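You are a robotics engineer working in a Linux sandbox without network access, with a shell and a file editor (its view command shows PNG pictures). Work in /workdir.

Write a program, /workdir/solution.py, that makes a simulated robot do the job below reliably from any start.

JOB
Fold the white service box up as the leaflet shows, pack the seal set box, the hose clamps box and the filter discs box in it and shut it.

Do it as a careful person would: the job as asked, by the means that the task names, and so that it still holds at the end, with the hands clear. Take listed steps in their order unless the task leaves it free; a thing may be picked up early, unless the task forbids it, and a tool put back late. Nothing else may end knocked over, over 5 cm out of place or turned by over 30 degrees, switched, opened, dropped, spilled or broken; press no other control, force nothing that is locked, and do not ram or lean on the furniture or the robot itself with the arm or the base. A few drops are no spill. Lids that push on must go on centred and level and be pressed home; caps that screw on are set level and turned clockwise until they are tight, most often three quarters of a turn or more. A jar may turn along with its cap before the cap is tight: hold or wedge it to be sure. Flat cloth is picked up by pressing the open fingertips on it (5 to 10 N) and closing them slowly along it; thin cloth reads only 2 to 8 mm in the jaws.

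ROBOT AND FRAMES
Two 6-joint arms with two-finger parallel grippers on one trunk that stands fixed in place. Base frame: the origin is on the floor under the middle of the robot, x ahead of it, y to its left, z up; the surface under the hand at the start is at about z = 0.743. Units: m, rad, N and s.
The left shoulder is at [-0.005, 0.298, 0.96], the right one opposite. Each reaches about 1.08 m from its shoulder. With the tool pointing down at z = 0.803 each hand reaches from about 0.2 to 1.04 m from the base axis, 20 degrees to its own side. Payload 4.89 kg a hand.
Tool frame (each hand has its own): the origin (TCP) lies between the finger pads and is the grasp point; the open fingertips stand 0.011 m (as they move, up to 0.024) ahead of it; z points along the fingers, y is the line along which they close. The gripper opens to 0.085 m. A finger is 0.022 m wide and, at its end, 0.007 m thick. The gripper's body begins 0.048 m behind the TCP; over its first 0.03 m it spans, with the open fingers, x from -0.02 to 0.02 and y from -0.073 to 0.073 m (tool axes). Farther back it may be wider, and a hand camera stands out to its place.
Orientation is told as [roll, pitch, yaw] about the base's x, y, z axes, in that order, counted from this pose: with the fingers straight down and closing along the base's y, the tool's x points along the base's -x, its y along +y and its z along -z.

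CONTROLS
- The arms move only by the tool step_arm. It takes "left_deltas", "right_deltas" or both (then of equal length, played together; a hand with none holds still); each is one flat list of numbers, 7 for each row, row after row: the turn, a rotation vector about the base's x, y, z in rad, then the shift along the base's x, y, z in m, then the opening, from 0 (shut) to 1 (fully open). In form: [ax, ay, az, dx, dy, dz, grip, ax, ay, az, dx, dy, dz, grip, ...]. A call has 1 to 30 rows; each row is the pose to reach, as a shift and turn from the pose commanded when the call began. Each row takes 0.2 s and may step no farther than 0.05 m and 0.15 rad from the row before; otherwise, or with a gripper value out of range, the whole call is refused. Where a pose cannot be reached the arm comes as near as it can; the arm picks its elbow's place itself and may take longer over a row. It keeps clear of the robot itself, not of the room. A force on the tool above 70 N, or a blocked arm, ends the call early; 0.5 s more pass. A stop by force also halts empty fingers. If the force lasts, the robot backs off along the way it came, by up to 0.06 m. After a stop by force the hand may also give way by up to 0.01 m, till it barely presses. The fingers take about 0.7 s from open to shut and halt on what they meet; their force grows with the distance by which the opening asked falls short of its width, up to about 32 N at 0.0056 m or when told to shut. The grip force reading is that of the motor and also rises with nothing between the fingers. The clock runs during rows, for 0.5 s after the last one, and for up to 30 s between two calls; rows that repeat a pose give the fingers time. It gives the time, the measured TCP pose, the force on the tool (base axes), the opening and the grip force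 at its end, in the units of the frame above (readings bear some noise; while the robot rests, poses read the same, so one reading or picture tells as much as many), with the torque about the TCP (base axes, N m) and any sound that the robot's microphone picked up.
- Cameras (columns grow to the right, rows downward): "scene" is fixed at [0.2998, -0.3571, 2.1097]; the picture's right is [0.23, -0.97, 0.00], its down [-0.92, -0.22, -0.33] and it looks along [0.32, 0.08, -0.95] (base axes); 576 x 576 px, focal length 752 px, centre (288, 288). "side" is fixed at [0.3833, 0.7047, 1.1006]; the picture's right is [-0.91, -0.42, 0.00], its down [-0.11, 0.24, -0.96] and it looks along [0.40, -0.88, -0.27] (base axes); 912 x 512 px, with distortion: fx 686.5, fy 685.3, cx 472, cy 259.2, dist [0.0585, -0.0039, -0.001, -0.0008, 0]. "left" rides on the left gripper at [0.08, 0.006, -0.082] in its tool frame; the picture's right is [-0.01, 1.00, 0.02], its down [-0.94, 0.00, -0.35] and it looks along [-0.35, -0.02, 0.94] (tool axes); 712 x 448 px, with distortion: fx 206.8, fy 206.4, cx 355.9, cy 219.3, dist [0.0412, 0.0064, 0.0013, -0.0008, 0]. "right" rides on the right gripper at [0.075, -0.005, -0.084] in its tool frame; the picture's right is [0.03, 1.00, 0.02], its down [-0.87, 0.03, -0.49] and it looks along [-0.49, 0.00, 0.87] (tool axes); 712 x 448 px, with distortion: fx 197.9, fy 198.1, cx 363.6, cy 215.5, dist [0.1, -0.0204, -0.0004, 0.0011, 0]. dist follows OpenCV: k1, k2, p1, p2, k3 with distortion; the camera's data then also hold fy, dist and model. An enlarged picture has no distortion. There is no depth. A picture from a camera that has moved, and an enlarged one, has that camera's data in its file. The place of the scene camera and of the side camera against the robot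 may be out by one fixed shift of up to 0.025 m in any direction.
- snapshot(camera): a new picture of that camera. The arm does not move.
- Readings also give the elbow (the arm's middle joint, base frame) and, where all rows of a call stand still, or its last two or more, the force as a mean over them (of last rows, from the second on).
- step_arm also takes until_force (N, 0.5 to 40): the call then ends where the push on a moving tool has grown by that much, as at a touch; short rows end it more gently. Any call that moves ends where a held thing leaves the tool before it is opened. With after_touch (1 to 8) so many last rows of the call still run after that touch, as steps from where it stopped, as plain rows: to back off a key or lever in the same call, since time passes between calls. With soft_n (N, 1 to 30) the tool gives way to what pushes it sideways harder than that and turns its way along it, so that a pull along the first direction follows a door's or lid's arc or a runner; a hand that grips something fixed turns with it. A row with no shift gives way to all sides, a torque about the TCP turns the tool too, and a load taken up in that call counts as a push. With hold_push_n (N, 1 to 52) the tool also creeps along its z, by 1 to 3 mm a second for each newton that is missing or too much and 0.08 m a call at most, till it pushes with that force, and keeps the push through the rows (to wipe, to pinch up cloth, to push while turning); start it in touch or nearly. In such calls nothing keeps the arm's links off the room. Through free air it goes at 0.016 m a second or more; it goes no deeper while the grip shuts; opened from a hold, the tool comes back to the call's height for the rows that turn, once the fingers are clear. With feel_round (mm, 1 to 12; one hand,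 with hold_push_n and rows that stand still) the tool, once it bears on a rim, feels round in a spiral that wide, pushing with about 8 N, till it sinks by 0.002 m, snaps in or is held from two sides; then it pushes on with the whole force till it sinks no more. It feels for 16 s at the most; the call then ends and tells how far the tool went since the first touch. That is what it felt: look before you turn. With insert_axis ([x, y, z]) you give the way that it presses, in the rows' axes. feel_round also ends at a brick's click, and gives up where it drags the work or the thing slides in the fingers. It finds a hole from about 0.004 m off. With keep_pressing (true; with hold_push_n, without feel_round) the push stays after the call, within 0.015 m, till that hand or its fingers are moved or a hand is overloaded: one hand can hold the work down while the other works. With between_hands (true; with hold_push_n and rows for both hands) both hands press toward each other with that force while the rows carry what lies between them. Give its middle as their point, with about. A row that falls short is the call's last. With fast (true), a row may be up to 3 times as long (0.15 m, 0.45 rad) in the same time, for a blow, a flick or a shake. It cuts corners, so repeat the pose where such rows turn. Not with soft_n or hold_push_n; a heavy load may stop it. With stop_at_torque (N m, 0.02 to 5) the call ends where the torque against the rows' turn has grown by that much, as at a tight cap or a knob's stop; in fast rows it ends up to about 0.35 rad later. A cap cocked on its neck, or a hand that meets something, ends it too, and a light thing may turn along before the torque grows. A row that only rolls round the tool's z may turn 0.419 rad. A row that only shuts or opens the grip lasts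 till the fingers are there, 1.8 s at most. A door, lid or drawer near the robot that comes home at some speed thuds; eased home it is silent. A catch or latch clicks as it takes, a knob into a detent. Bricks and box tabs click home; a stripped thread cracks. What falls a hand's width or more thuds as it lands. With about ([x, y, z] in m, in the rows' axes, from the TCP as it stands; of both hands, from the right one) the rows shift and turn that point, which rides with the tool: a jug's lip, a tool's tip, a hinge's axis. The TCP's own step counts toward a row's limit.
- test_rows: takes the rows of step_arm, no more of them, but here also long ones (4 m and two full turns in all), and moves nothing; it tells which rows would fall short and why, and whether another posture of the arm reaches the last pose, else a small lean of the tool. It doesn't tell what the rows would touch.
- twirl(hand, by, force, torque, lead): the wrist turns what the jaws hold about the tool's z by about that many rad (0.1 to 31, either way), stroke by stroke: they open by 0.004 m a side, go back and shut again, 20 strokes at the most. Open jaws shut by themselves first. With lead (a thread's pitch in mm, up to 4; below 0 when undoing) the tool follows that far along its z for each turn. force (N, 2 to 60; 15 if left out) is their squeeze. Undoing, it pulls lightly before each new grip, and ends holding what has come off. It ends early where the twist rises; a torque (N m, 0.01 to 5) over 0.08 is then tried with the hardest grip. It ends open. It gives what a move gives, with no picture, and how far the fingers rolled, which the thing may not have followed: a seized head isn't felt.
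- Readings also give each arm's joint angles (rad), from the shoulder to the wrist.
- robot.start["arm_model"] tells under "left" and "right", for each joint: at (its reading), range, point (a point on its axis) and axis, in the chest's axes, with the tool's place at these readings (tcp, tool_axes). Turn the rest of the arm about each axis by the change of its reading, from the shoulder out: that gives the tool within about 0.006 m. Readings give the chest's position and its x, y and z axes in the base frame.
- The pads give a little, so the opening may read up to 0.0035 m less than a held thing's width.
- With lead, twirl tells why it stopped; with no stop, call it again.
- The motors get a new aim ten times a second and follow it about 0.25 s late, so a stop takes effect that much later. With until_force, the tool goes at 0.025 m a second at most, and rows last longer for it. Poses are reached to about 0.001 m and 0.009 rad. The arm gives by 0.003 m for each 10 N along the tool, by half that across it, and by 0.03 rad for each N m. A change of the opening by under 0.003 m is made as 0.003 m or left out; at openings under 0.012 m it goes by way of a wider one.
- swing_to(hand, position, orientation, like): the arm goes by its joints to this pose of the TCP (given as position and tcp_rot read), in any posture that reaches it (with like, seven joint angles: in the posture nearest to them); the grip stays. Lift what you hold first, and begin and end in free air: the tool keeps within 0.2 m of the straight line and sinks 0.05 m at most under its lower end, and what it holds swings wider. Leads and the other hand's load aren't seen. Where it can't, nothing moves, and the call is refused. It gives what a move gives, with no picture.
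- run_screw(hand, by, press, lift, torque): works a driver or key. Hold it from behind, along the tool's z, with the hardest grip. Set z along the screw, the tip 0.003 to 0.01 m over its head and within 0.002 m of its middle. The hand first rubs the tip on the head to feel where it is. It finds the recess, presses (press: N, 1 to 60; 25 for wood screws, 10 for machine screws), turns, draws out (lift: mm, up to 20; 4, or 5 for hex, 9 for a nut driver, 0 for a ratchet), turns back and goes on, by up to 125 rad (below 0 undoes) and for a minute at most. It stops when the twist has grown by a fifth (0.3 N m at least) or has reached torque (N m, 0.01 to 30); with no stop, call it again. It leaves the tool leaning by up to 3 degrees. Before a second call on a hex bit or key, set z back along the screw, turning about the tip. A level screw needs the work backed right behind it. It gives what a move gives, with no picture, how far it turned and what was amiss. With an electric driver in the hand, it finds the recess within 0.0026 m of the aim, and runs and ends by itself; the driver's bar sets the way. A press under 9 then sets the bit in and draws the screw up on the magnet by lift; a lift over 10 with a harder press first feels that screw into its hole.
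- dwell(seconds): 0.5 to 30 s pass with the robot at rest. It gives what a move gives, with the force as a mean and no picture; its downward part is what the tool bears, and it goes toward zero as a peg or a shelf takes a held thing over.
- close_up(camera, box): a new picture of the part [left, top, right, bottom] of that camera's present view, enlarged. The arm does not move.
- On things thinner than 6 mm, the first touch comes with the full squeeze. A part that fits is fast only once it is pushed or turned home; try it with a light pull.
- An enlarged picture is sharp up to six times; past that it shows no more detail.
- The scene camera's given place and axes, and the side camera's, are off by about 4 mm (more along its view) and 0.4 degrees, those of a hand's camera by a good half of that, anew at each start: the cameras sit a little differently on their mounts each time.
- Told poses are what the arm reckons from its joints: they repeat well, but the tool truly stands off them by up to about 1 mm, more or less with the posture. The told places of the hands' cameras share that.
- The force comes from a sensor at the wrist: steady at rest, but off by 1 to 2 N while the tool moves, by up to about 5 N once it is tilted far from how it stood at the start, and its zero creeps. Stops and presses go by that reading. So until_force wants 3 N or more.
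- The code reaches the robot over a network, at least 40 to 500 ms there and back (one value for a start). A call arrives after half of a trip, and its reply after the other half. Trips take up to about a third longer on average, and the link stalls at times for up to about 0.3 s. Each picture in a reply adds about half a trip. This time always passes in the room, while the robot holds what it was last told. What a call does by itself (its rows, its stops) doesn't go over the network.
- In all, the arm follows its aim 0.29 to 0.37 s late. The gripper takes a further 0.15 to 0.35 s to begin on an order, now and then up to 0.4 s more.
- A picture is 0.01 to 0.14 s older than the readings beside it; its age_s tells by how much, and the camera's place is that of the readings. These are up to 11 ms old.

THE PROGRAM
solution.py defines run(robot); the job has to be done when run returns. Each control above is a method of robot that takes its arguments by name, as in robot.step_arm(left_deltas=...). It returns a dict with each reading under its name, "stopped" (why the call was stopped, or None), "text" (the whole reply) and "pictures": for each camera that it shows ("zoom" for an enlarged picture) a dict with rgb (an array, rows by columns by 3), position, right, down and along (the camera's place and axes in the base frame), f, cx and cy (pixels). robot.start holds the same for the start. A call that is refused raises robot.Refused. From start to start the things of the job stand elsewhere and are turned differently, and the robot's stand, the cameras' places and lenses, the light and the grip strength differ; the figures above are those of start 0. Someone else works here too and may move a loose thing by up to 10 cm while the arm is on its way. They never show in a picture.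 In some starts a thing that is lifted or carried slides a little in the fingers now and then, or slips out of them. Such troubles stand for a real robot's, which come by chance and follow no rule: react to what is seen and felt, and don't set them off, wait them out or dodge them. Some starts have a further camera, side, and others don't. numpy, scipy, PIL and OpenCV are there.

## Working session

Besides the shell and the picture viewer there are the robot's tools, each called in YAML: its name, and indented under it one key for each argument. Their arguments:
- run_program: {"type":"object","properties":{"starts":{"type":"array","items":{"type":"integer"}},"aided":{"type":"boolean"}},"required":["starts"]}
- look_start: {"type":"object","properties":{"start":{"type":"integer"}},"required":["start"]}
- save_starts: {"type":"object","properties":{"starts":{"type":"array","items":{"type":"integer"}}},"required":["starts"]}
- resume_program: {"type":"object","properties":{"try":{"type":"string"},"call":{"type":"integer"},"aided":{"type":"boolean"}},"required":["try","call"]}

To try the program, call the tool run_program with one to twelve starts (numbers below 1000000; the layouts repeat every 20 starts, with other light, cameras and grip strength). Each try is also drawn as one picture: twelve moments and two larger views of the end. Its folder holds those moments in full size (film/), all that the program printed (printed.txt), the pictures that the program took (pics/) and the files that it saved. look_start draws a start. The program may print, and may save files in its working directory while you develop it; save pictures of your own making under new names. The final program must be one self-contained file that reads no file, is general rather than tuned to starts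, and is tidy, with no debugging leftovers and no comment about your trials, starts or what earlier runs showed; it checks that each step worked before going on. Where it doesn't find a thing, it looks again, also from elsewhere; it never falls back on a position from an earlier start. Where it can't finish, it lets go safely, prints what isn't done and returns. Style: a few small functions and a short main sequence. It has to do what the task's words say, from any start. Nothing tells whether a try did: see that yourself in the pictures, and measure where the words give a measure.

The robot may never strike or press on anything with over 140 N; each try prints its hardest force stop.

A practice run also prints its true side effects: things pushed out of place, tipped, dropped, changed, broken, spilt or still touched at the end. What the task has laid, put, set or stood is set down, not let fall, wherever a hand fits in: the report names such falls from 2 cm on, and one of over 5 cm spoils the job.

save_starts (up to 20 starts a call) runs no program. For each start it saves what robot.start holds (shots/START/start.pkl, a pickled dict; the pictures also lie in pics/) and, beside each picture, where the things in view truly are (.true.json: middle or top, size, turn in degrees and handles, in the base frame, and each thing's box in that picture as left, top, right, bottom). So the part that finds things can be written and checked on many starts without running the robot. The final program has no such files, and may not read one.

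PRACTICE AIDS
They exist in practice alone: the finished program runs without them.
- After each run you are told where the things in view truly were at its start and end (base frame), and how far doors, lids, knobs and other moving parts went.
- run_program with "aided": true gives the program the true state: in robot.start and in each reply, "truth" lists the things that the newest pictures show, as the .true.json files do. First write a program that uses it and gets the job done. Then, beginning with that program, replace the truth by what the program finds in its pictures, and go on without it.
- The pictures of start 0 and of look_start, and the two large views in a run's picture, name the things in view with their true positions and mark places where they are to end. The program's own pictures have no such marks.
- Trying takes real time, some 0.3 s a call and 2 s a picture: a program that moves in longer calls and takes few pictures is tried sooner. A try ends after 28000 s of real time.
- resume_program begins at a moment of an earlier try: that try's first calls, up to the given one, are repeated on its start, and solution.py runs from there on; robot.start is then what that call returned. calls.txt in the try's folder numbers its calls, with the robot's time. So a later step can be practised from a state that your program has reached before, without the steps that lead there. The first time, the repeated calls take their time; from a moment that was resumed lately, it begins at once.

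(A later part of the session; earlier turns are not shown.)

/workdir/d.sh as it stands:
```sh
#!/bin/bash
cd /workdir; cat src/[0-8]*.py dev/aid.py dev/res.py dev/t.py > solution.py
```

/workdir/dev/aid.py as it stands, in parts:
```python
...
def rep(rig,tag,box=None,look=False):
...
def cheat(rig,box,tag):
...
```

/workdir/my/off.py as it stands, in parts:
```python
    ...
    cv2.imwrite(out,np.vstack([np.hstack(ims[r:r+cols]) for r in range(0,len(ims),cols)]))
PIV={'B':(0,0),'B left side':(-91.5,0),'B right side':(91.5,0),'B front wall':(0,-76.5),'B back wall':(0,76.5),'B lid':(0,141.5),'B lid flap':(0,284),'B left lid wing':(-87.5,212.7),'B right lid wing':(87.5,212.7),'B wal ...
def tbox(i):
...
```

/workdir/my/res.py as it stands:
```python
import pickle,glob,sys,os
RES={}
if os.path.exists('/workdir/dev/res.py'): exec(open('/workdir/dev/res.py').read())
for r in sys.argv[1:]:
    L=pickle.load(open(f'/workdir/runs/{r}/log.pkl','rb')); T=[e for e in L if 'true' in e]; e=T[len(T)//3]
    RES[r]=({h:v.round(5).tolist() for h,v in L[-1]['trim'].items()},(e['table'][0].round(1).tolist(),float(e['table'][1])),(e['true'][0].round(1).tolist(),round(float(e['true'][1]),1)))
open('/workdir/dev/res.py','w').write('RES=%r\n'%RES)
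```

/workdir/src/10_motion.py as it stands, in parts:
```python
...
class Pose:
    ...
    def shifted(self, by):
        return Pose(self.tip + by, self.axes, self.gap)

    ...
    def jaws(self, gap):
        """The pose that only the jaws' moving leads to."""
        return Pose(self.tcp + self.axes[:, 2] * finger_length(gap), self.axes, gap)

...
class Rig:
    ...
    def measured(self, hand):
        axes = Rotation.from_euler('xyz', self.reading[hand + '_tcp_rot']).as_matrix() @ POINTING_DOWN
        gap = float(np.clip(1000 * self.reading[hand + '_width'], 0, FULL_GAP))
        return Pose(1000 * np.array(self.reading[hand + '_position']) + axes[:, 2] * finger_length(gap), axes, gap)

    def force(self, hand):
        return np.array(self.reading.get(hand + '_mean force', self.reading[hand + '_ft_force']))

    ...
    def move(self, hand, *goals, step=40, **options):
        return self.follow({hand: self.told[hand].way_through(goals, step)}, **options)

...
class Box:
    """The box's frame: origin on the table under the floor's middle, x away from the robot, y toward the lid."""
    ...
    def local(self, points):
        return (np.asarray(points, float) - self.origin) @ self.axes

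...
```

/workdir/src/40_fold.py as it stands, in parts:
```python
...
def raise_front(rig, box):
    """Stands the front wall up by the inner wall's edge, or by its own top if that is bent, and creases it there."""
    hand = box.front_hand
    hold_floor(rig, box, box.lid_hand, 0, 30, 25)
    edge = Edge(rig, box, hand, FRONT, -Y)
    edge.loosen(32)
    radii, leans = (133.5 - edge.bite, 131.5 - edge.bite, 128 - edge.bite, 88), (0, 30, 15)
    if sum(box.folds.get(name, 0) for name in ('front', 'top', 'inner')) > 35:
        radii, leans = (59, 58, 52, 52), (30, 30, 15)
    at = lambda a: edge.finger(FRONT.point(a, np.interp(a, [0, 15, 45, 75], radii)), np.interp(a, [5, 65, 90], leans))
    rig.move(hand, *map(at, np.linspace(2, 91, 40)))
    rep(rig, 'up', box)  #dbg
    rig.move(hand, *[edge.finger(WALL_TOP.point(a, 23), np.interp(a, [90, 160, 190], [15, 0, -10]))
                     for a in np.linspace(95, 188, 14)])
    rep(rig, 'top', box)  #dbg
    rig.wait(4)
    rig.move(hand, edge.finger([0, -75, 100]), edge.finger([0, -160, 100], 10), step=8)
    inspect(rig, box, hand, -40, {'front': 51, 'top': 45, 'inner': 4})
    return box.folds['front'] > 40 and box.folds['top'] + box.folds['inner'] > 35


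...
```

```bash
cd /workdir; for d in runs/0{56,59,60,61,65,70,78,83}_*; do echo -n "$(grep -c '\] pressed' $d/printed.txt):$(grep 'heard' $d/printed.txt | sed 's/.*heard: //' | tr '\n' '/') "; done; echo
cat > dev/t.py <<'E'
def trial(rig):
    for c in ('scene','left','right'): rig.robot.snapshot(camera=c)
    b=TRUTH['B']; box=Box(np.array(b['centre'])*1000-[0,0,1.5],b['yaw'])
    t=cheat(rig,box,'x'); print(t.origin,t.heading,t.folds)
    print('tip',t.local(rig.measured('right').tip),rig.measured('right').gap,rig.force('right')@t.axes,t.local(rig.measured('left').tip), rig.measured('right').axes.T@t.axes)
    rig.told['right']=rig.told['right'].jaws(0);rig.told['left']=rig.told['left'].jaws(0)
    for i in range(8):
        rig.move('right',rig.told['right'].shifted(-Z*2),step=1.5)
        rep(rig,'more',t,('right',)); print(t.local(rig.measured('right').tip),rig.measured('right').gap, [TRUTH['B '+k]['now'] for k in ('front wall','wall top','inner wall')])
    print([k for k in rig.reading])
E
./d.sh
```

```text
1:click, click/ 1:click, click/ 1:click, click/crack/ 1:click, click/ 1:click, click/ 1:click, click/ 1:click, click/ 0: 1:click, click/ 0: 1:click, click/ 1:click, click/thud/ 1:click, click/ 1:click, click/ 1:click, click/ 1:click, click/ 1:click, click/ 1:click, click/ 0: 1:click, click/ 1:click, click/ 1:click, click/ 1:click, click/ 1:click, click/ 1:click, click/ 1:click, click/ 1:click, click/ 1:click, click/ 1:click, click/ 0: 1:click, click/ 1:click, click/ 1:click, click/ 1:click, click/ 1:click, click/ 0: 1:click, click/ 1:click, click/ 1:click, click/ 1:click, click/ 1:click, click/ 1:click, click/ 1:click, click/ 1:click, click/ 
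```

resume_program:
  try: "084_start100"
  call: 152
  aided: true

```text
start 100: the program ran to its end; ended at 472 s after 20 calls; force stops 0; side effects: kit pack is still touched; kit pack front is still touched; kit pack inner is still touched; picture: runs/087_start100/film.png
truly, at the start (base frame, m): white service box middle [0.679, -0.151, 0.745], turned -32.0 degrees; seal set box middle [0.77, -0.555, 0.752], turned -166.0 degrees; white service box inside top [0.68, -0.149, 0.746], turned -32.0 degrees; hose clamps box middle [0.725, -0.455, 0.753], turned 131.0 degrees; filter discs box middle [0.6, -0.465, 0.752], turned 48.0 degrees; white service box left side middle [0.573, -0.086, 0.745], turned to -0.0 degrees (shut 90.0, open 0.0); white service box left front ear middle [0.519, -0.173, 0.745], turned to -0.0 degrees (shut 90.0, open 0.0); white service box left back ear middle [0.627, 0.002, 0.745], turned to 0.0 degrees (shut 90.0, open 0.0); white service box front wall middle [0.621, -0.244, 0.745], turned to -0.0 degrees (shut 90.0, open 0.0); white service box wall top middle [0.602, -0.274, 0.745], turned to -0.0 degrees (shut 90.0, open 0.0); white service box back wall middle [0.736, -0.058, 0.745], turned to -0.0 degrees (shut 90.0, open 0.0); white service box left lid wing middle [0.698, 0.092, 0.745], turned to 0.0 degrees (shut 90.0, open 0.0); white service box inner wall middle [0.584, -0.304, 0.745], turned to -0.0 degrees (shut 90.0, open 0.0); white service box lid middle [0.791, 0.031, 0.745], turned to -0.0 degrees (shut 90.0, open 0.0); white service box right side middle [0.784, -0.216, 0.745], turned to -0.0 degrees (shut 90.0, open 0.0); white service box right front ear middle [0.73, -0.303, 0.745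], turned to -0.0 degrees (shut 90.0, open 0.0)
truly, at the end (base frame, m): white service box middle [0.694, 0.047, 0.745], turned -14.0 degrees; seal set box middle [0.77, -0.555, 0.752], turned -166.0 degrees; white service box inside top [0.694, 0.049, 0.746], turned -14.0 degrees; hose clamps box middle [0.725, -0.455, 0.753], turned 131.0 degrees; filter discs box middle [0.6, -0.465, 0.752], turned 48.0 degrees; white service box inner wall middle [0.677, -0.021, 0.78], turned to 109.6 degrees (shut 90.0, open 0.0); white service box front wall middle [0.675, -0.027, 0.778], turned to 90.0 degrees (shut 90.0, open 0.0); white service box wall top middle [0.676, -0.024, 0.811], turned to 70.6 degrees (shut 90.0, open 0.0); white service box left front ear middle [0.616, -0.009, 0.778], turned to 89.6 degrees (shut 90.0, open 0.0); white service box right front ear middle [0.737, -0.039, 0.778], turned to 89.6 degrees (shut 90.0, open 0.0); white service box left back ear middle [0.65, 0.132, 0.778], turned to 93.2 degrees (shut 90.0, open 0.0); white service box right back ear middle [0.771, 0.102, 0.778], turned to 93.7 degrees (shut 90.0, open 0.0); white service box back wall middle [0.72, 0.154, 0.745], turned to 0.0 degrees (shut 90.0, open 0.0); white service box left side middle [0.604, 0.069, 0.778], turned to 89.3 degrees (shut 90.0, open 0.0); white service box right side middle [0.783, 0.026, 0.778], turned to 89.3 degrees (shut 90.0, open 0.0); white service box lid middle [0.744, 0.255, 0.745], turned to -0.0 degrees (shut 90.0, open 0.0)
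truly, parts that move: white service box left side turns from 90 (shut) to 0 (open) degrees: -0 at the start, -0 to 150.6 on the way, 89.3 at the end; white service box left front ear turns from 90 (shut) to 0 (open) degrees: -0 at the start, -42.6 to 161.3 on the way, 89.6 at the end; white service box left back ear turns from 90 (shut) to 0 (open) degrees: 0 at the start, -42.5 to 160 on the way, 93.2 at the end; white service box front wall turns from 90 (shut) to 0 (open) degrees: -0 at the start, -0 to 90.5 on the way, 90 at the end; white service box wall top turns from 90 (shut) to 0 (open) degrees: -0 at the start, -0 to 92.5 on the way, 70.6 at the end; white service box back wall turns from 90 (shut) to 0 (open) degrees: -0 at the start, -0 to 0.3 on the way, 0 at the end; white service box left lid wing turns from 90 (shut) to 0 (open) degrees: 0 at the start, 0 to 0 on the way, 0 at the end; white service box inner wall turns from 90 (shut) to 0 (open) degrees: -0 at the start, -0 to 110.3 on the way, 109.6 at the end
```

```bash
cd /workdir; grep -v '^ *$' runs/087_start100/printed.txt | sed 's/B=.*//' | cut -c1-300
```

```text
[693.4  47.2 743.4] -13.838444182413802 {'front': 90.0, 'top': 69.9, 'inner': 110.3, 'back': 0.0, 'lid': -0.0, ('side', -1): 89.3, ('ear', -1, -1): 89.6, ('ear', -1, 1): 93.2, ('side', 1): 89.3, ('ear', 1, -1): 89.6, ('ear', 1, 1): 93.7, 'floor': 0}
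tip [ -1.1 -73.5  16.4] 9.2 [ 0.6  2.9 -7.3] [-0.4 19.7  7.1] [[-1. -0. -0.]
 [-0.  1.  0.]
 [ 0.  0. -1.]]
[5] more t=461 FL [-1.2 -3.  33.5] FR [ 0.7 -1.9 -4.3] sL=89 sR=89 efL=90 efR=90 ebL=93 ebR=94 fw=90 wt=70 iw=110 
[ -1.1 -73.4  16.5] 9.2 [90.0, 69.9, 110.3]
[7] more t=462 FL [-0.7 -3.  32.8] FR [-1.2 -2.8 -0.5] 
[ -1.  -73.4  16.5] 9.2 [90.0, 69.9, 110.3]
[9] more t=464 FL [ 0.1 -3.  32.2] FR [-3.8 -3.8  2.5] 
[ -0.9 -73.3  16.5] 9.2 [90.0, 69.9, 110.3]
[11] more t=466 FL [-0.  -2.8 32.3] FR [-3.5 -4.8  7.7] 
[ -0.9 -73.2  16.4] 9.2 [90.0, 69.9, 110.3]
[13] more t=467 FL [ 0.9 -2.9 31.9] FR [-6.  -5.7 10.9] 
[ -0.9 -73.2  16.4] 9.2 [90.0, 69.9, 110.2]
[15] more t=469 FL [ 1.2 -2.6 31.5] FR [-7.3 -6.5 15. ] 
[ -0.8 -73.2  16.3] 9.2 [90.0, 70.1, 110.1]
[17] more t=470 FL [-0.1 -2.1 32.5] FR [-4.4 -7.2 22. ] 
[ -0.8 -73.2  16.2] 9.2 [90.0, 70.3, 109.9]
[19] more t=472 FL [ 0.6 -2.2 32.1] FR [-5.4 -8.2 26. ] 
[ -0.8 -73.2  16.2] 9.2 [90.0, 70.5, 109.6]
['stopped', 'text', 'clock', 'left_position', 'left_tcp_rot', 'left_ft_force', 'left_ft_torque', 'left_width', 'left_gripper_force', 'left_joint angles', 'left_elbow', 'right_position', 'right_tcp_rot', 'right_ft_force', 'right_ft_torque', 'right_width', 'right_gripper_force', 'right_joint angles', 
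[20] END t=472 FL [ 0.  -2.3 32.1] FR [-7.2 -6.7 26. ] wt=71
```

```bash
cd /workdir
cat > dev/t.py <<'E'
def trial(rig):
    for c in ('scene','left','right'): rig.robot.snapshot(camera=c)
    b=TRUTH['B']; box=Box(np.array(b['centre'])*1000-[0,0,1.5],b['yaw'])
    t=cheat(rig,box,'x')
    def say(tag):
        rep(rig,tag,t,('right',)); print(t.local(rig.measured('right').tip),rig.measured('right').gap,rig.reading['right_gripper_force'], [TRUTH['B '+k]['now'] for k in ('front wall','wall top','inner wall')])
    rig.told['right']=rig.told['right'].jaws(0);rig.told['left']=rig.told['left'].jaws(0)
    rig.move('right',rig.told['right'].shifted(t.axes@[0,-2,-4]),step=1.5); say('pre')
    rig.move('right',rig.told['right'].jaws(13)); say('eased')
    for i in range(5):
        rig.move('right',rig.told['right'].shifted(t.axes@[0,0.6,-1.8]),step=1.5); say('down')
    rig.move('right',rig.told['right'].jaws(50)); say('open')
E
./d.sh
```

```text
(no output)
```

resume_program:
  try: "084_start100"
  call: 152
  aided: true

```text
start 100: the program ran to its end; ended at 474 s after 20 calls; force stops 0; side effects: kit pack is still touched; picture: runs/088_start100/film.png
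truly, at the start (base frame, m): white service box middle [0.679, -0.151, 0.745], turned -32.0 degrees; seal set box middle [0.77, -0.555, 0.752], turned -166.0 degrees; white service box inside top [0.68, -0.149, 0.746], turned -32.0 degrees; hose clamps box middle [0.725, -0.455, 0.753], turned 131.0 degrees; filter discs box middle [0.6, -0.465, 0.752], turned 48.0 degrees; white service box left side middle [0.573, -0.086, 0.745], turned to -0.0 degrees (shut 90.0, open 0.0); white service box left front ear middle [0.519, -0.173, 0.745], turned to -0.0 degrees (shut 90.0, open 0.0); white service box left back ear middle [0.627, 0.002, 0.745], turned to 0.0 degrees (shut 90.0, open 0.0); white service box front wall middle [0.621, -0.244, 0.745], turned to -0.0 degrees (shut 90.0, open 0.0); white service box wall top middle [0.602, -0.274, 0.745], turned to -0.0 degrees (shut 90.0, open 0.0); white service box back wall middle [0.736, -0.058, 0.745], turned to -0.0 degrees (shut 90.0, open 0.0); white service box left lid wing middle [0.698, 0.092, 0.745], turned to 0.0 degrees (shut 90.0, open 0.0); white service box inner wall middle [0.584, -0.304, 0.745], turned to -0.0 degrees (shut 90.0, open 0.0); white service box lid middle [0.791, 0.031, 0.745], turned to -0.0 degrees (shut 90.0, open 0.0); white service box right side middle [0.784, -0.216, 0.745], turned to -0.0 degrees (shut 90.0, open 0.0); white service box right front ear middle [0.73, -0.303, 0.745], turned to -0.0 degrees (shut 90.0, open 0.0)
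truly, at the end (base frame, m): white service box middle [0.693, 0.047, 0.745], turned -14.0 degrees; seal set box middle [0.77, -0.555, 0.752], turned -166.0 degrees; white service box inside top [0.694, 0.049, 0.746], turned -14.0 degrees; hose clamps box middle [0.725, -0.455, 0.753], turned 131.0 degrees; filter discs box middle [0.6, -0.465, 0.752], turned 48.0 degrees; white service box front wall middle [0.675, -0.027, 0.778], turned to 89.8 degrees (shut 90.0, open 0.0); white service box inner wall middle [0.677, -0.02, 0.78], turned to 104.9 degrees (shut 90.0, open 0.0); white service box wall top middle [0.676, -0.024, 0.811], turned to 74.3 degrees (shut 90.0, open 0.0); white service box left front ear middle [0.615, -0.009, 0.778], turned to 89.6 degrees (shut 90.0, open 0.0); white service box right front ear middle [0.737, -0.039, 0.778], turned to 89.6 degrees (shut 90.0, open 0.0); white service box left back ear middle [0.65, 0.132, 0.778], turned to 93.2 degrees (shut 90.0, open 0.0); white service box right back ear middle [0.771, 0.102, 0.778], turned to 93.7 degrees (shut 90.0, open 0.0); white service box back wall middle [0.719, 0.153, 0.745], turned to 0.0 degrees (shut 90.0, open 0.0); white service box left side middle [0.604, 0.069, 0.778], turned to 89.3 degrees (shut 90.0, open 0.0); white service box right side middle [0.783, 0.025, 0.778], turned to 89.2 degrees (shut 90.0, open 0.0); white service box lid middle [0.744, 0.254, 0.745], turned to -0.0 degrees (shut 90.0, open 0.0)
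truly, parts that move: white service box left side turns from 90 (shut) to 0 (open) degrees: -0 at the start, -0 to 89.3 on the way, 89.3 at the end; white service box left front ear turns from 90 (shut) to 0 (open) degrees: -0 at the start, -0 to 89.6 on the way, 89.6 at the end; white service box left back ear turns from 90 (shut) to 0 (open) degrees: 0 at the start, 0 to 93.2 on the way, 93.2 at the end; white service box front wall turns from 90 (shut) to 0 (open) degrees: -0 at the start, -0 to 90 on the way, 89.8 at the end; white service box wall top turns from 90 (shut) to 0 (open) degrees: -0 at the start, -0 to 74.3 on the way, 74.3 at the end; white service box back wall turns from 90 (shut) to 0 (open) degrees: -0 at the start, -0 to -0 on the way, 0 at the end; white service box left lid wing turns from 90 (shut) to 0 (open) degrees: 0 at the start, 0 to 0 on the way, 0 at the end; white service box inner wall turns from 90 (shut) to 0 (open) degrees: -0 at the start, -0 to 110.3 on the way, 104.9 at the end
```

```bash
cd /workdir; grep -v '^ *$' runs/088_start100/printed.txt | sed 's/B=.*//' | cut -c1-200
```

```text
[5] pre t=461 FL [ 0.  -3.4 32.5] FR [-2.4  1.1 -2.1] sL=89 sR=89 efL=90 efR=90 ebL=93 ebR=94 fw=90 wt=70 iw=110 
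[ -1.  -73.5  16.5] 9.2 71.5 [90.0, 69.8, 110.3]
[7] eased t=463 FL [-0.8 -3.2 33. ] FR [ 0.   0.2 -0.1] wt=72 iw=107
[ -0.6 -74.5  14.9] 12.8 0.6 [89.9, 71.7, 107.3]
[9] down t=465 FL [-0.8 -3.3 32.9] FR [0.4 0.3 0.4] wt=73 iw=106
[ -1.1 -74.5  13.6] 12.8 0.3 [89.8, 73.0, 106.1]
[11] down t=466 FL [-0.6 -3.1 32.9] FR [ 0.5 -0.6  0. ] 
[ -1.  -73.7  11.7] 12.8 0.0 [89.8, 73.4, 105.7]
[13] down t=468 FL [-0.9 -3.1 32.9] FR [ 0.4 -0.7  0. ] wt=74
[ -1.1 -73.2   9.9] 12.8 0.0 [89.8, 73.6, 105.5]
[15] down t=469 FL [-0.7 -3.1 33.1] FR [ 0.5 -0.8 -0.4] iw=105
[ -0.9 -72.6   8.3] 12.8 0.1 [89.8, 73.8, 105.3]
[17] down t=471 FL [-0.7 -3.4 33. ] FR [ 0.  -0.5 -0.1] 
[ -1.  -72.5   6.3] 12.8 0.2 [89.8, 74.0, 105.1]
[19] open t=474 FL [-0.8 -3.1 33. ] FR [ 0.3 -0.5 -0.2] 
[ -1.2 -72.3   9.6] 49.6 0.0 [89.8, 74.2, 104.9]
[20] END t=474 FL [-1.5 -2.8 33. ] FR [ 0.2 -0.5 -0.2] 
```

```bash
cd /workdir; sed -i 's/\[0,-2,-4\]/[0,-4,-4]/; s/\[0,0.6,-1.8\]/[0,0.9,-1.4]/' dev/t.py; ./d.sh
```

```text
(no output)
```

resume_program:
  try: "084_start100"
  call: 152
  aided: true

```text
start 100: the program ran to its end; ended at 475 s after 20 calls; force stops 0; side effects: kit pack is still touched; picture: runs/089_start100/film.png
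truly, at the start (base frame, m): white service box middle [0.679, -0.151, 0.745], turned -32.0 degrees; seal set box middle [0.77, -0.555, 0.752], turned -166.0 degrees; white service box inside top [0.68, -0.149, 0.746], turned -32.0 degrees; hose clamps box middle [0.725, -0.455, 0.753], turned 131.0 degrees; filter discs box middle [0.6, -0.465, 0.752], turned 48.0 degrees; white service box left side middle [0.573, -0.086, 0.745], turned to -0.0 degrees (shut 90.0, open 0.0); white service box left front ear middle [0.519, -0.173, 0.745], turned to -0.0 degrees (shut 90.0, open 0.0); white service box left back ear middle [0.627, 0.002, 0.745], turned to 0.0 degrees (shut 90.0, open 0.0); white service box front wall middle [0.621, -0.244, 0.745], turned to -0.0 degrees (shut 90.0, open 0.0); white service box wall top middle [0.602, -0.274, 0.745], turned to -0.0 degrees (shut 90.0, open 0.0); white service box back wall middle [0.736, -0.058, 0.745], turned to -0.0 degrees (shut 90.0, open 0.0); white service box left lid wing middle [0.698, 0.092, 0.745], turned to 0.0 degrees (shut 90.0, open 0.0); white service box inner wall middle [0.584, -0.304, 0.745], turned to -0.0 degrees (shut 90.0, open 0.0); white service box lid middle [0.791, 0.031, 0.745], turned to -0.0 degrees (shut 90.0, open 0.0); white service box right side middle [0.784, -0.216, 0.745], turned to -0.0 degrees (shut 90.0, open 0.0); white service box right front ear middle [0.73, -0.303, 0.745], turned to -0.0 degrees (shut 90.0, open 0.0)
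truly, at the end (base frame, m): white service box middle [0.693, 0.047, 0.745], turned -14.0 degrees; seal set box middle [0.77, -0.555, 0.752], turned -166.0 degrees; white service box inside top [0.694, 0.049, 0.746], turned -14.0 degrees; hose clamps box middle [0.725, -0.455, 0.753], turned 131.0 degrees; filter discs box middle [0.6, -0.465, 0.752], turned 48.0 degrees; white service box inner wall middle [0.677, -0.02, 0.78], turned to 109.5 degrees (shut 90.0, open 0.0); white service box front wall middle [0.675, -0.027, 0.778], turned to 89.9 degrees (shut 90.0, open 0.0); white service box wall top middle [0.676, -0.024, 0.811], turned to 69.3 degrees (shut 90.0, open 0.0); white service box left front ear middle [0.615, -0.009, 0.778], turned to 89.6 degrees (shut 90.0, open 0.0); white service box right front ear middle [0.737, -0.039, 0.778], turned to 89.6 degrees (shut 90.0, open 0.0); white service box left back ear middle [0.65, 0.132, 0.778], turned to 93.2 degrees (shut 90.0, open 0.0); white service box right back ear middle [0.771, 0.102, 0.778], turned to 93.7 degrees (shut 90.0, open 0.0); white service box back wall middle [0.719, 0.153, 0.745], turned to 0.0 degrees (shut 90.0, open 0.0); white service box left side middle [0.604, 0.069, 0.778], turned to 89.3 degrees (shut 90.0, open 0.0); white service box right side middle [0.783, 0.025, 0.778], turned to 89.2 degrees (shut 90.0, open 0.0); white service box lid middle [0.744, 0.254, 0.745], turned to -0.0 degrees (shut 90.0, open 0.0)
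truly, parts that move: white service box left side turns from 90 (shut) to 0 (open) degrees: -0 at the start, -0 to 89.3 on the way, 89.3 at the end; white service box left front ear turns from 90 (shut) to 0 (open) degrees: -0 at the start, -0 to 89.6 on the way, 89.6 at the end; white service box left back ear turns from 90 (shut) to 0 (open) degrees: 0 at the start, 0 to 93.2 on the way, 93.2 at the end; white service box front wall turns from 90 (shut) to 0 (open) degrees: -0 at the start, -0 to 90 on the way, 89.9 at the end; white service box wall top turns from 90 (shut) to 0 (open) degrees: -0 at the start, -0 to 69.9 on the way, 69.3 at the end; white service box back wall turns from 90 (shut) to 0 (open) degrees: -0 at the start, -0 to -0 on the way, 0 at the end; white service box left lid wing turns from 90 (shut) to 0 (open) degrees: 0 at the start, 0 to 0 on the way, 0 at the end; white service box inner wall turns from 90 (shut) to 0 (open) degrees: -0 at the start, -0 to 110.3 on the way, 109.5 at the end
```

```bash
cd /workdir; grep -v '^ *$' runs/089_start100/printed.txt | sed 's/B=.*//' | cut -c1-200
```

```text
[5] pre t=461 FL [-0.5 -3.6 32.6] FR [-2.2  9.  -1.4] sL=89 sR=89 efL=90 efR=90 ebL=93 ebR=94 fw=90 wt=70 iw=110 
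[ -1.  -73.5  16.5] 9.2 71.8 [90.0, 69.8, 110.3]
[7] eased t=464 FL [-0.7 -3.3 33. ] FR [ 0.2 -0.6 -0.6] wt=69
[ -1.1 -73.1  16.8] 12.8 0.0 [89.9, 69.3, 109.6]
[9] down t=466 FL [-0.6 -3.4 33. ] FR [-0.4  2.2  2.1] 
[ -0.9 -74.6  15.5] 12.8 1.1 [89.9, 69.3, 109.6]
[11] down t=467 FL [-0.7 -3.4 33.2] FR [-0.1  2.4  2.2] 
[ -0.7 -74.6  14.4] 12.8 0.9 [89.9, 69.3, 109.6]
[13] down t=469 FL [-0.5 -3.3 33.2] FR [0.8 0.7 1.1] 
[ -1.2 -74.3  11.6] 12.8 1.2 [89.9, 69.3, 109.6]
[15] down t=470 FL [-0.8 -3.2 33. ] FR [ 0.8 -0.5 -0.6] 
[ -0.7 -73.2   9.6] 12.8 0.1 [89.9, 69.3, 109.6]
[17] down t=472 FL [-0.8 -3.4 33. ] FR [ 0.2 -0.7  0. ] 
[ -1.3 -72.    8.1] 12.8 0.1 [89.9, 69.3, 109.6]
[19] open t=474 FL [-0.7 -3.2 33. ] FR [ 0.4 -0.7 -0.1] 
[ -1.  -72.1  11.3] 49.6 0.0 [89.9, 69.3, 109.6]
[20] END t=474 FL [-1.5 -3.  33. ] FR [ 0.2 -0.8 -0.1] 
```

```bash
cd /workdir; cat > dev/t.py <<'E'
def trial(rig):
    for c in ('scene','left','right'): rig.robot.snapshot(camera=c)
    b=TRUTH['B']; box=Box(np.array(b['centre'])*1000-[0,0,1.5],b['yaw'])
    t=cheat(rig,box,'x')
    def say(tag):
        rig.robot.snapshot(camera='right'); print(tag,rig.force('right')@t.axes,t.local(rig.measured('right').tip),rig.measured('right').gap,rig.reading['right_gripper_force'], [TRUTH['B '+k]['now'] for k in ('front wall','wall top','inner wall')])
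    rig.told['right']=rig.told['right'].jaws(0);rig.told['left']=rig.told['left'].jaws(0)
    rig.move('right',rig.told['right'].shifted(t.axes@[0,0,-4]),step=1.5); say('pre')
    rig.move('right',rig.told['right'].jaws(10)); say('eased')
    for i in range(5):
        rig.move('right',rig.told['right'].shifted(t.axes@[0,0,-1.8]),step=1.5); say('down')
    rig.move('right',rig.told['right'].jaws(50)); say('open')
E
./d.sh
```

```text
(no output)
```

resume_program:
  try: "084_start100"
  call: 152
  aided: true

```text
start 100: the program ran to its end; ended at 475 s after 20 calls; force stops 0; side effects: kit pack is still touched; picture: runs/090_start100/film.png
truly, at the start (base frame, m): white service box middle [0.679, -0.151, 0.745], turned -32.0 degrees; seal set box middle [0.77, -0.555, 0.752], turned -166.0 degrees; white service box inside top [0.68, -0.149, 0.746], turned -32.0 degrees; hose clamps box middle [0.725, -0.455, 0.753], turned 131.0 degrees; filter discs box middle [0.6, -0.465, 0.752], turned 48.0 degrees; white service box left side middle [0.573, -0.086, 0.745], turned to -0.0 degrees (shut 90.0, open 0.0); white service box left front ear middle [0.519, -0.173, 0.745], turned to -0.0 degrees (shut 90.0, open 0.0); white service box left back ear middle [0.627, 0.002, 0.745], turned to 0.0 degrees (shut 90.0, open 0.0); white service box front wall middle [0.621, -0.244, 0.745], turned to -0.0 degrees (shut 90.0, open 0.0); white service box wall top middle [0.602, -0.274, 0.745], turned to -0.0 degrees (shut 90.0, open 0.0); white service box back wall middle [0.736, -0.058, 0.745], turned to -0.0 degrees (shut 90.0, open 0.0); white service box left lid wing middle [0.698, 0.092, 0.745], turned to 0.0 degrees (shut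 90.0, open 0.0); white service box inner wall middle [0.584, -0.304, 0.745], turned to -0.0 degrees (shut 90.0, open 0.0); white service box lid middle [0.791, 0.031, 0.745], turned to -0.0 degrees (shut 90.0, open 0.0); white service box right side middle [0.784, -0.216, 0.745], turned to -0.0 degrees (shut 90.0, open 0.0); white service box right front ear middle [0.73, -0.303, 0.745], turned to -0.0 degrees (shut 90.0, open 0.0)
truly, at the end (base frame, m): white service box middle [0.693, 0.047, 0.745], turned -14.0 degrees; seal set box middle [0.77, -0.555, 0.752], turned -166.0 degrees; white service box inside top [0.694, 0.049, 0.746], turned -14.0 degrees; hose clamps box middle [0.725, -0.455, 0.753], turned 131.0 degrees; filter discs box middle [0.6, -0.465, 0.752], turned 48.0 degrees; white service box inner wall middle [0.677, -0.02, 0.78], turned to 107.2 degrees (shut 90.0, open 0.0); white service box front wall middle [0.675, -0.027, 0.778], turned to 89.8 degrees (shut 90.0, open 0.0); white service box wall top middle [0.676, -0.024, 0.811], turned to 71.9 degrees (shut 90.0, open 0.0); white service box left front ear middle [0.615, -0.009, 0.778], turned to 89.6 degrees (shut 90.0, open 0.0); white service box right front ear middle [0.737, -0.039, 0.778], turned to 89.6 degrees (shut 90.0, open 0.0); white service box left back ear middle [0.65, 0.132, 0.778], turned to 93.2 degrees (shut 90.0, open 0.0); white service box right back ear middle [0.771, 0.102, 0.778], turned to 93.7 degrees (shut 90.0, open 0.0); white service box back wall middle [0.719, 0.153, 0.745], turned to 0.0 degrees (shut 90.0, open 0.0); white service box left side middle [0.604, 0.069, 0.778], turned to 89.3 degrees (shut 90.0, open 0.0); white service box right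 side middle [0.783, 0.025, 0.778], turned to 89.2 degrees (shut 90.0, open 0.0); white service box lid middle [0.744, 0.254, 0.745], turned to -0.0 degrees (shut 90.0, open 0.0)
truly, parts that move: white service box left side turns from 90 (shut) to 0 (open) degrees: -0 at the start, -0 to 89.3 on the way, 89.3 at the end; white service box left front ear turns from 90 (shut) to 0 (open) degrees: -0 at the start, -0 to 89.6 on the way, 89.6 at the end; white service box left back ear turns from 90 (shut) to 0 (open) degrees: 0 at the start, 0 to 93.2 on the way, 93.2 at the end; white service box front wall turns from 90 (shut) to 0 (open) degrees: -0 at the start, -0 to 90 on the way, 89.8 at the end; white service box wall top turns from 90 (shut) to 0 (open) degrees: -0 at the start, -0 to 71.9 on the way, 71.9 at the end; white service box back wall turns from 90 (shut) to 0 (open) degrees: -0 at the start, -0 to -0 on the way, 0 at the end; white service box left lid wing turns from 90 (shut) to 0 (open) degrees: 0 at the start, 0 to 0 on the way, 0 at the end; white service box inner wall turns from 90 (shut) to 0 (open) degrees: -0 at the start, -0 to 110.3 on the way, 107.2 at the end
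```

```bash
cd /workdir; grep -v '^ *$' runs/090_start100/printed.txt | sed 's/B=.*//' | cut -c1-200
```

```text
pre [-2.9 -3.  -1.4] [ -1.  -73.4  16.5] 9.2 71.5 [90.0, 69.9, 110.3]
eased [ 0.1 -1.1 -0.4] [ -0.8 -73.1  16. ] 10.4 4.8 [89.9, 69.2, 109.7]
down [-1.2 -2.8  5.5] [ -0.7 -73.1  16. ] 10.4 4.3 [89.9, 69.2, 109.7]
down [-1.8 -3.6  8.6] [ -0.7 -73.   15.7] 10.4 5.0 [89.9, 69.2, 109.7]
down [-0.7 -2.2  9.2] [ -0.5 -73.   15. ] 10.4 5.0 [89.9, 69.2, 109.7]
down [-0.9 -2.6 10.6] [ -0.4 -73.   13.8] 10.4 5.6 [89.9, 69.2, 109.7]
down [-0.7 -2.3 10.5] [ -0.3 -72.9  12.2] 10.4 5.7 [89.9, 69.2, 109.7]
open [-0.1 -1.2  0.3] [ -0.5 -72.5  14.6] 49.6 0.1 [89.8, 71.7, 107.3]
[20] END t=475 FL [-1.3 -2.6 33. ] FR [-0.4 -1.2  0.3] sL=89 sR=89 efL=90 efR=90 ebL=93 ebR=94 fw=90 wt=72 iw=107 
```

```bash
cd /workdir; cat > dev/t.py <<'E'
def trial(rig):
    for c in ('scene','left','right'): rig.robot.snapshot(camera=c)
    b=TRUTH['B']; box=Box(np.array(b['centre'])*1000-[0,0,1.5],b['yaw'])
    t=cheat(rig,box,'x')
    def say(tag):
        rig.robot.snapshot(camera='right'); print(tag,rig.force('right')@t.axes,t.local(rig.measured('right').tip),rig.measured('right').gap,rig.reading['right_gripper_force'], [TRUTH['B '+k]['now'] for k in ('front wall','wall top','inner wall')])
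    rig.told['right']=rig.told['right'].jaws(0);rig.told['left']=rig.told['left'].jaws(0)
    rig.move('right',rig.told['right'].jaws(16)); say('eased')
    rig.move('right',rig.told['right'].shifted(t.axes@[0,-3.4,0]),step=1.5); say('touch')
    for i in range(3):
        rig.move('right',rig.told['right'].shifted(t.axes@[0,-1,0]),step=1.5); say('push')
    for i in range(6):
        rig.move('right',rig.told['right'].shifted(t.axes@[0,1,-2]),step=1); say('down')
    rig.move('right',rig.told['right'].jaws(50)); say('open')
E
./d.sh
```

```text
(no output)
```

resume_program:
  try: "084_start100"
  call: 152
  aided: true

```text
start 100: the program ran to its end; ended at 481 s after 28 calls; force stops 0; side effects: kit pack is still touched; picture: runs/091_start100/film.png
truly, at the start (base frame, m): white service box middle [0.679, -0.151, 0.745], turned -32.0 degrees; seal set box middle [0.77, -0.555, 0.752], turned -166.0 degrees; white service box inside top [0.68, -0.149, 0.746], turned -32.0 degrees; hose clamps box middle [0.725, -0.455, 0.753], turned 131.0 degrees; filter discs box middle [0.6, -0.465, 0.752], turned 48.0 degrees; white service box left side middle [0.573, -0.086, 0.745], turned to -0.0 degrees (shut 90.0, open 0.0); white service box left front ear middle [0.519, -0.173, 0.745], turned to -0.0 degrees (shut 90.0, open 0.0); white service box left back ear middle [0.627, 0.002, 0.745], turned to 0.0 degrees (shut 90.0, open 0.0); white service box front wall middle [0.621, -0.244, 0.745], turned to -0.0 degrees (shut 90.0, open 0.0); white service box wall top middle [0.602, -0.274, 0.745], turned to -0.0 degrees (shut 90.0, open 0.0); white service box back wall middle [0.736, -0.058, 0.745], turned to -0.0 degrees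 (shut 90.0, open 0.0); white service box left lid wing middle [0.698, 0.092, 0.745], turned to 0.0 degrees (shut 90.0, open 0.0); white service box inner wall middle [0.584, -0.304, 0.745], turned to -0.0 degrees (shut 90.0, open 0.0); white service box lid middle [0.791, 0.031, 0.745], turned to -0.0 degrees (shut 90.0, open 0.0); white service box right side middle [0.784, -0.216, 0.745], turned to -0.0 degrees (shut 90.0, open 0.0); white service box right front ear middle [0.73, -0.303, 0.745], turned to -0.0 degrees (shut 90.0, open 0.0)
truly, at the end (base frame, m): white service box middle [0.693, 0.047, 0.745], turned -14.0 degrees; seal set box middle [0.77, -0.555, 0.752], turned -166.0 degrees; white service box inside top [0.694, 0.049, 0.746], turned -14.0 degrees; hose clamps box middle [0.725, -0.455, 0.753], turned 131.0 degrees; filter discs box middle [0.6, -0.465, 0.752], turned 48.0 degrees; white service box front wall middle [0.675, -0.027, 0.778], turned to 89.9 degrees (shut 90.0, open 0.0); white service box inner wall middle [0.677, -0.021, 0.78], turned to 109.7 degrees (shut 90.0, open 0.0); white service box wall top middle [0.676, -0.024, 0.811], turned to 69.2 degrees (shut 90.0, open 0.0); white service box left front ear middle [0.615, -0.009, 0.778], turned to 89.6 degrees (shut 90.0, open 0.0); white service box right front ear middle [0.737, -0.039, 0.778], turned to 89.6 degrees (shut 90.0, open 0.0); white service box left back ear middle [0.65, 0.132, 0.778], turned to 93.2 degrees (shut 90.0, open 0.0); white service box right back ear middle [0.771, 0.102, 0.778], turned to 93.7 degrees (shut 90.0, open 0.0); white service box back wall middle [0.719, 0.153, 0.745], turned to 0.0 degrees (shut 90.0, open 0.0); white service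 box left side middle [0.604, 0.069, 0.778], turned to 89.3 degrees (shut 90.0, open 0.0); white service box right side middle [0.783, 0.025, 0.778], turned to 89.2 degrees (shut 90.0, open 0.0); white service box lid middle [0.744, 0.254, 0.745], turned to -0.0 degrees (shut 90.0, open 0.0)
truly, parts that move: white service box left side turns from 90 (shut) to 0 (open) degrees: -0 at the start, -0 to 89.3 on the way, 89.3 at the end; white service box left front ear turns from 90 (shut) to 0 (open) degrees: -0 at the start, -0 to 89.6 on the way, 89.6 at the end; white service box left back ear turns from 90 (shut) to 0 (open) degrees: 0 at the start, 0 to 93.2 on the way, 93.2 at the end; white service box front wall turns from 90 (shut) to 0 (open) degrees: -0 at the start, -0 to 90 on the way, 89.9 at the end; white service box wall top turns from 90 (shut) to 0 (open) degrees: -0 at the start, -0 to 69.9 on the way, 69.2 at the end; white service box back wall turns from 90 (shut) to 0 (open) degrees: -0 at the start, -0 to -0 on the way, 0 at the end; white service box left lid wing turns from 90 (shut) to 0 (open) degrees: 0 at the start, 0 to 0 on the way, 0 at the end; white service box inner wall turns from 90 (shut) to 0 (open) degrees: -0 at the start, -0 to 110.3 on the way, 109.7 at the end
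```

```bash
cd /workdir; grep -v '^ *$' runs/091_start100/printed.txt | sed 's/B=.*//' | cut -c1-200
```

```text
eased [ 0.6 -0.2 -1. ] [ -1.3 -73.3  16.8] 15.6 0.0 [89.9, 69.3, 109.6]
touch [ 0.6  1.5 -1. ] [ -0.9 -76.2  19.3] 16.0 0.9 [89.9, 69.2, 109.6]
push [ 0.   2.9 -1.5] [ -0.8 -76.2  19.3] 16.0 1.8 [89.9, 69.2, 109.6]
push [ 0.8  6.7 -2.8] [ -0.8 -76.6  19.4] 16.299999999999997 3.9 [89.9, 69.2, 109.6]
push [ 1.   6.8 -2.3] [ -0.8 -76.6  19.4] 16.299999999999997 3.4 [89.9, 69.2, 109.7]
down [-0.2  6.   1.7] [ -0.9 -76.3  19.2] 16.0 3.1 [89.9, 69.2, 109.7]
down [-0.1  2.6  2.8] [ -0.8 -76.1  17.8] 16.0 1.7 [89.9, 69.2, 109.7]
down [1.1 1.  1.3] [ -0.8 -75.8  13.9] 16.0 1.0 [89.9, 69.2, 109.8]
down [ 0.5 -0.6  0.1] [ -0.5 -75.3  11.1] 15.6 0.1 [89.9, 69.2, 109.7]
down [ 0.3 -0.4  0. ] [ -1.4 -73.9   9.7] 15.6 0.1 [89.9, 69.2, 109.7]
down [ 0.6 -0.9  0.1] [ -1.2 -73.3   7.5] 15.6 0.1 [89.9, 69.2, 109.7]
open [ 0.5 -0.6  0. ] [ -1.  -72.9  10.3] 49.6 0.1 [89.9, 69.2, 109.7]
[28] END t=480 FL [-1.6 -2.8 33.1] FR [ 0.3 -0.7  0. ] sL=89 sR=89 efL=90 efR=90 ebL=93 ebR=94 fw=90 wt=69 iw=110 
```

```bash
cd /workdir; cat > dev/t.py <<'E'
def trial(rig):
    for c in ('scene','left','right'): rig.robot.snapshot(camera=c)
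    b=TRUTH['B']; box=Box(np.array(b['centre'])*1000-[0,0,1.5],b['yaw'])
    t=cheat(rig,box,'x')
    def say(tag):
        rig.robot.snapshot(camera='right'); print(tag,rig.force('right')@t.axes,t.local(rig.measured('right').tip),rig.measured('right').gap,rig.reading['right_gripper_force'], [TRUTH['B '+k]['now'] for k in ('front wall','wall top','inner wall')])
    rig.told['right']=rig.told['right'].jaws(0).shifted(Z*2.7);rig.told['left']=rig.told['left'].jaws(0)
    p=rig.measured('right').jaws(13)
    rig.move('right',*[p.shifted(t.axes@[0,-3,-1])]*4); say('eased')
    rig.move('right',p.shifted(t.axes@[0,-2.5,-5]),step=1); say('down')
    rig.move('right',p.shifted(t.axes@[0,0,-9]),step=1); say('down')
    rig.move('right',rig.told['right'].jaws(50)); say('open')
E
./d.sh
```

```text
(no output)
```

resume_program:
  try: "084_start100"
  call: 152
  aided: true

```text
start 100: the program ran to its end; ended at 468 s after 12 calls; force stops 0; side effects: kit pack is still touched; picture: runs/092_start100/film.png
truly, at the start (base frame, m): white service box middle [0.679, -0.151, 0.745], turned -32.0 degrees; seal set box middle [0.77, -0.555, 0.752], turned -166.0 degrees; white service box inside top [0.68, -0.149, 0.746], turned -32.0 degrees; hose clamps box middle [0.725, -0.455, 0.753], turned 131.0 degrees; filter discs box middle [0.6, -0.465, 0.752], turned 48.0 degrees; white service box left side middle [0.573, -0.086, 0.745], turned to -0.0 degrees (shut 90.0, open 0.0); white service box left front ear middle [0.519, -0.173, 0.745], turned to -0.0 degrees (shut 90.0, open 0.0); white service box left back ear middle [0.627, 0.002, 0.745], turned to 0.0 degrees (shut 90.0, open 0.0); white service box front wall middle [0.621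, -0.244, 0.745], turned to -0.0 degrees (shut 90.0, open 0.0); white service box wall top middle [0.602, -0.274, 0.745], turned to -0.0 degrees (shut 90.0, open 0.0); white service box back wall middle [0.736, -0.058, 0.745], turned to -0.0 degrees (shut 90.0, open 0.0); white service box left lid wing middle [0.698, 0.092, 0.745], turned to 0.0 degrees (shut 90.0, open 0.0); white service box inner wall middle [0.584, -0.304, 0.745], turned to -0.0 degrees (shut 90.0, open 0.0); white service box lid middle [0.791, 0.031, 0.745], turned to -0.0 degrees (shut 90.0, open 0.0); white service box right side middle [0.784, -0.216, 0.745], turned to -0.0 degrees (shut 90.0, open 0.0); white service box right front ear middle [0.73, -0.303, 0.745], turned to -0.0 degrees (shut 90.0, open 0.0)
truly, at the end (base frame, m): white service box middle [0.693, 0.047, 0.745], turned -14.0 degrees; seal set box middle [0.77, -0.555, 0.752], turned -166.0 degrees; white service box inside top [0.694, 0.049, 0.746], turned -14.0 degrees; hose clamps box middle [0.725, -0.455, 0.753], turned 131.0 degrees; filter discs box middle [0.6, -0.465, 0.752], turned 48.0 degrees; white service box inner wall middle [0.677, -0.021, 0.779], turned to 101.5 degrees (shut 90.0, open 0.0); white service box front wall middle [0.675, -0.027, 0.778], turned to 89.7 degrees (shut 90.0, open 0.0); white service box wall top middle [0.676, -0.024, 0.811], turned to 77.7 degrees (shut 90.0, open 0.0); white service box left front ear middle [0.615, -0.009, 0.778], turned to 89.6 degrees (shut 90.0, open 0.0); white service box right front ear middle [0.737, -0.039, 0.778], turned to 89.6 degrees (shut 90.0, open 0.0); white service box left back ear middle [0.65, 0.132, 0.778], turned to 93.2 degrees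 (shut 90.0, open 0.0); white service box right back ear middle [0.771, 0.102, 0.778], turned to 93.7 degrees (shut 90.0, open 0.0); white service box back wall middle [0.719, 0.153, 0.745], turned to 0.0 degrees (shut 90.0, open 0.0); white service box left side middle [0.604, 0.069, 0.778], turned to 89.3 degrees (shut 90.0, open 0.0); white service box right side middle [0.783, 0.025, 0.778], turned to 89.2 degrees (shut 90.0, open 0.0); white service box lid middle [0.744, 0.254, 0.745], turned to -0.0 degrees (shut 90.0, open 0.0)
truly, parts that move: white service box left side turns from 90 (shut) to 0 (open) degrees: -0 at the start, -0 to 89.3 on the way, 89.3 at the end; white service box left front ear turns from 90 (shut) to 0 (open) degrees: -0 at the start, -0 to 89.6 on the way, 89.6 at the end; white service box left back ear turns from 90 (shut) to 0 (open) degrees: 0 at the start, 0 to 93.2 on the way, 93.2 at the end; white service box front wall turns from 90 (shut) to 0 (open) degrees: -0 at the start, -0 to 90 on the way, 89.7 at the end; white service box wall top turns from 90 (shut) to 0 (open) degrees: -0 at the start, -0 to 77.7 on the way, 77.7 at the end; white service box back wall turns from 90 (shut) to 0 (open) degrees: -0 at the start, -0 to -0 on the way, 0 at the end; white service box left lid wing turns from 90 (shut) to 0 (open) degrees: 0 at the start, 0 to 0 on the way, 0 at the end; white service box inner wall turns from 90 (shut) to 0 (open) degrees: -0 at the start, -0 to 110.3 on the way, 101.5 at the end
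```

```bash
cd /workdir; grep -v '^ *$' runs/092_start100/printed.txt | sed 's/B=.*//' | cut -c1-200
```

```text
eased [-0.1  0.7  0.5] [ -0.8 -75.5  16.5] 12.8 1.0 [89.8, 74.6, 105.6]
down [-0.3  0.3  1. ] [ -1.2 -74.8  12.2] 12.8 1.1 [89.8, 77.5, 102.5]
down [ 0.2 -0.8 -0.3] [ -1.  -72.9   7.7] 12.8 0.1 [89.7, 77.7, 101.5]
open [ 0.3 -0.7 -0.2] [ -0.9 -72.3  10.6] 49.6 0.0 [89.7, 77.7, 101.5]
[12] END t=468 FL [-1.5 -2.9 33. ] FR [ 0.1 -0.8 -0.2] sL=89 sR=89 efL=90 efR=90 ebL=93 ebR=94 fw=90 wt=78 iw=102 
```

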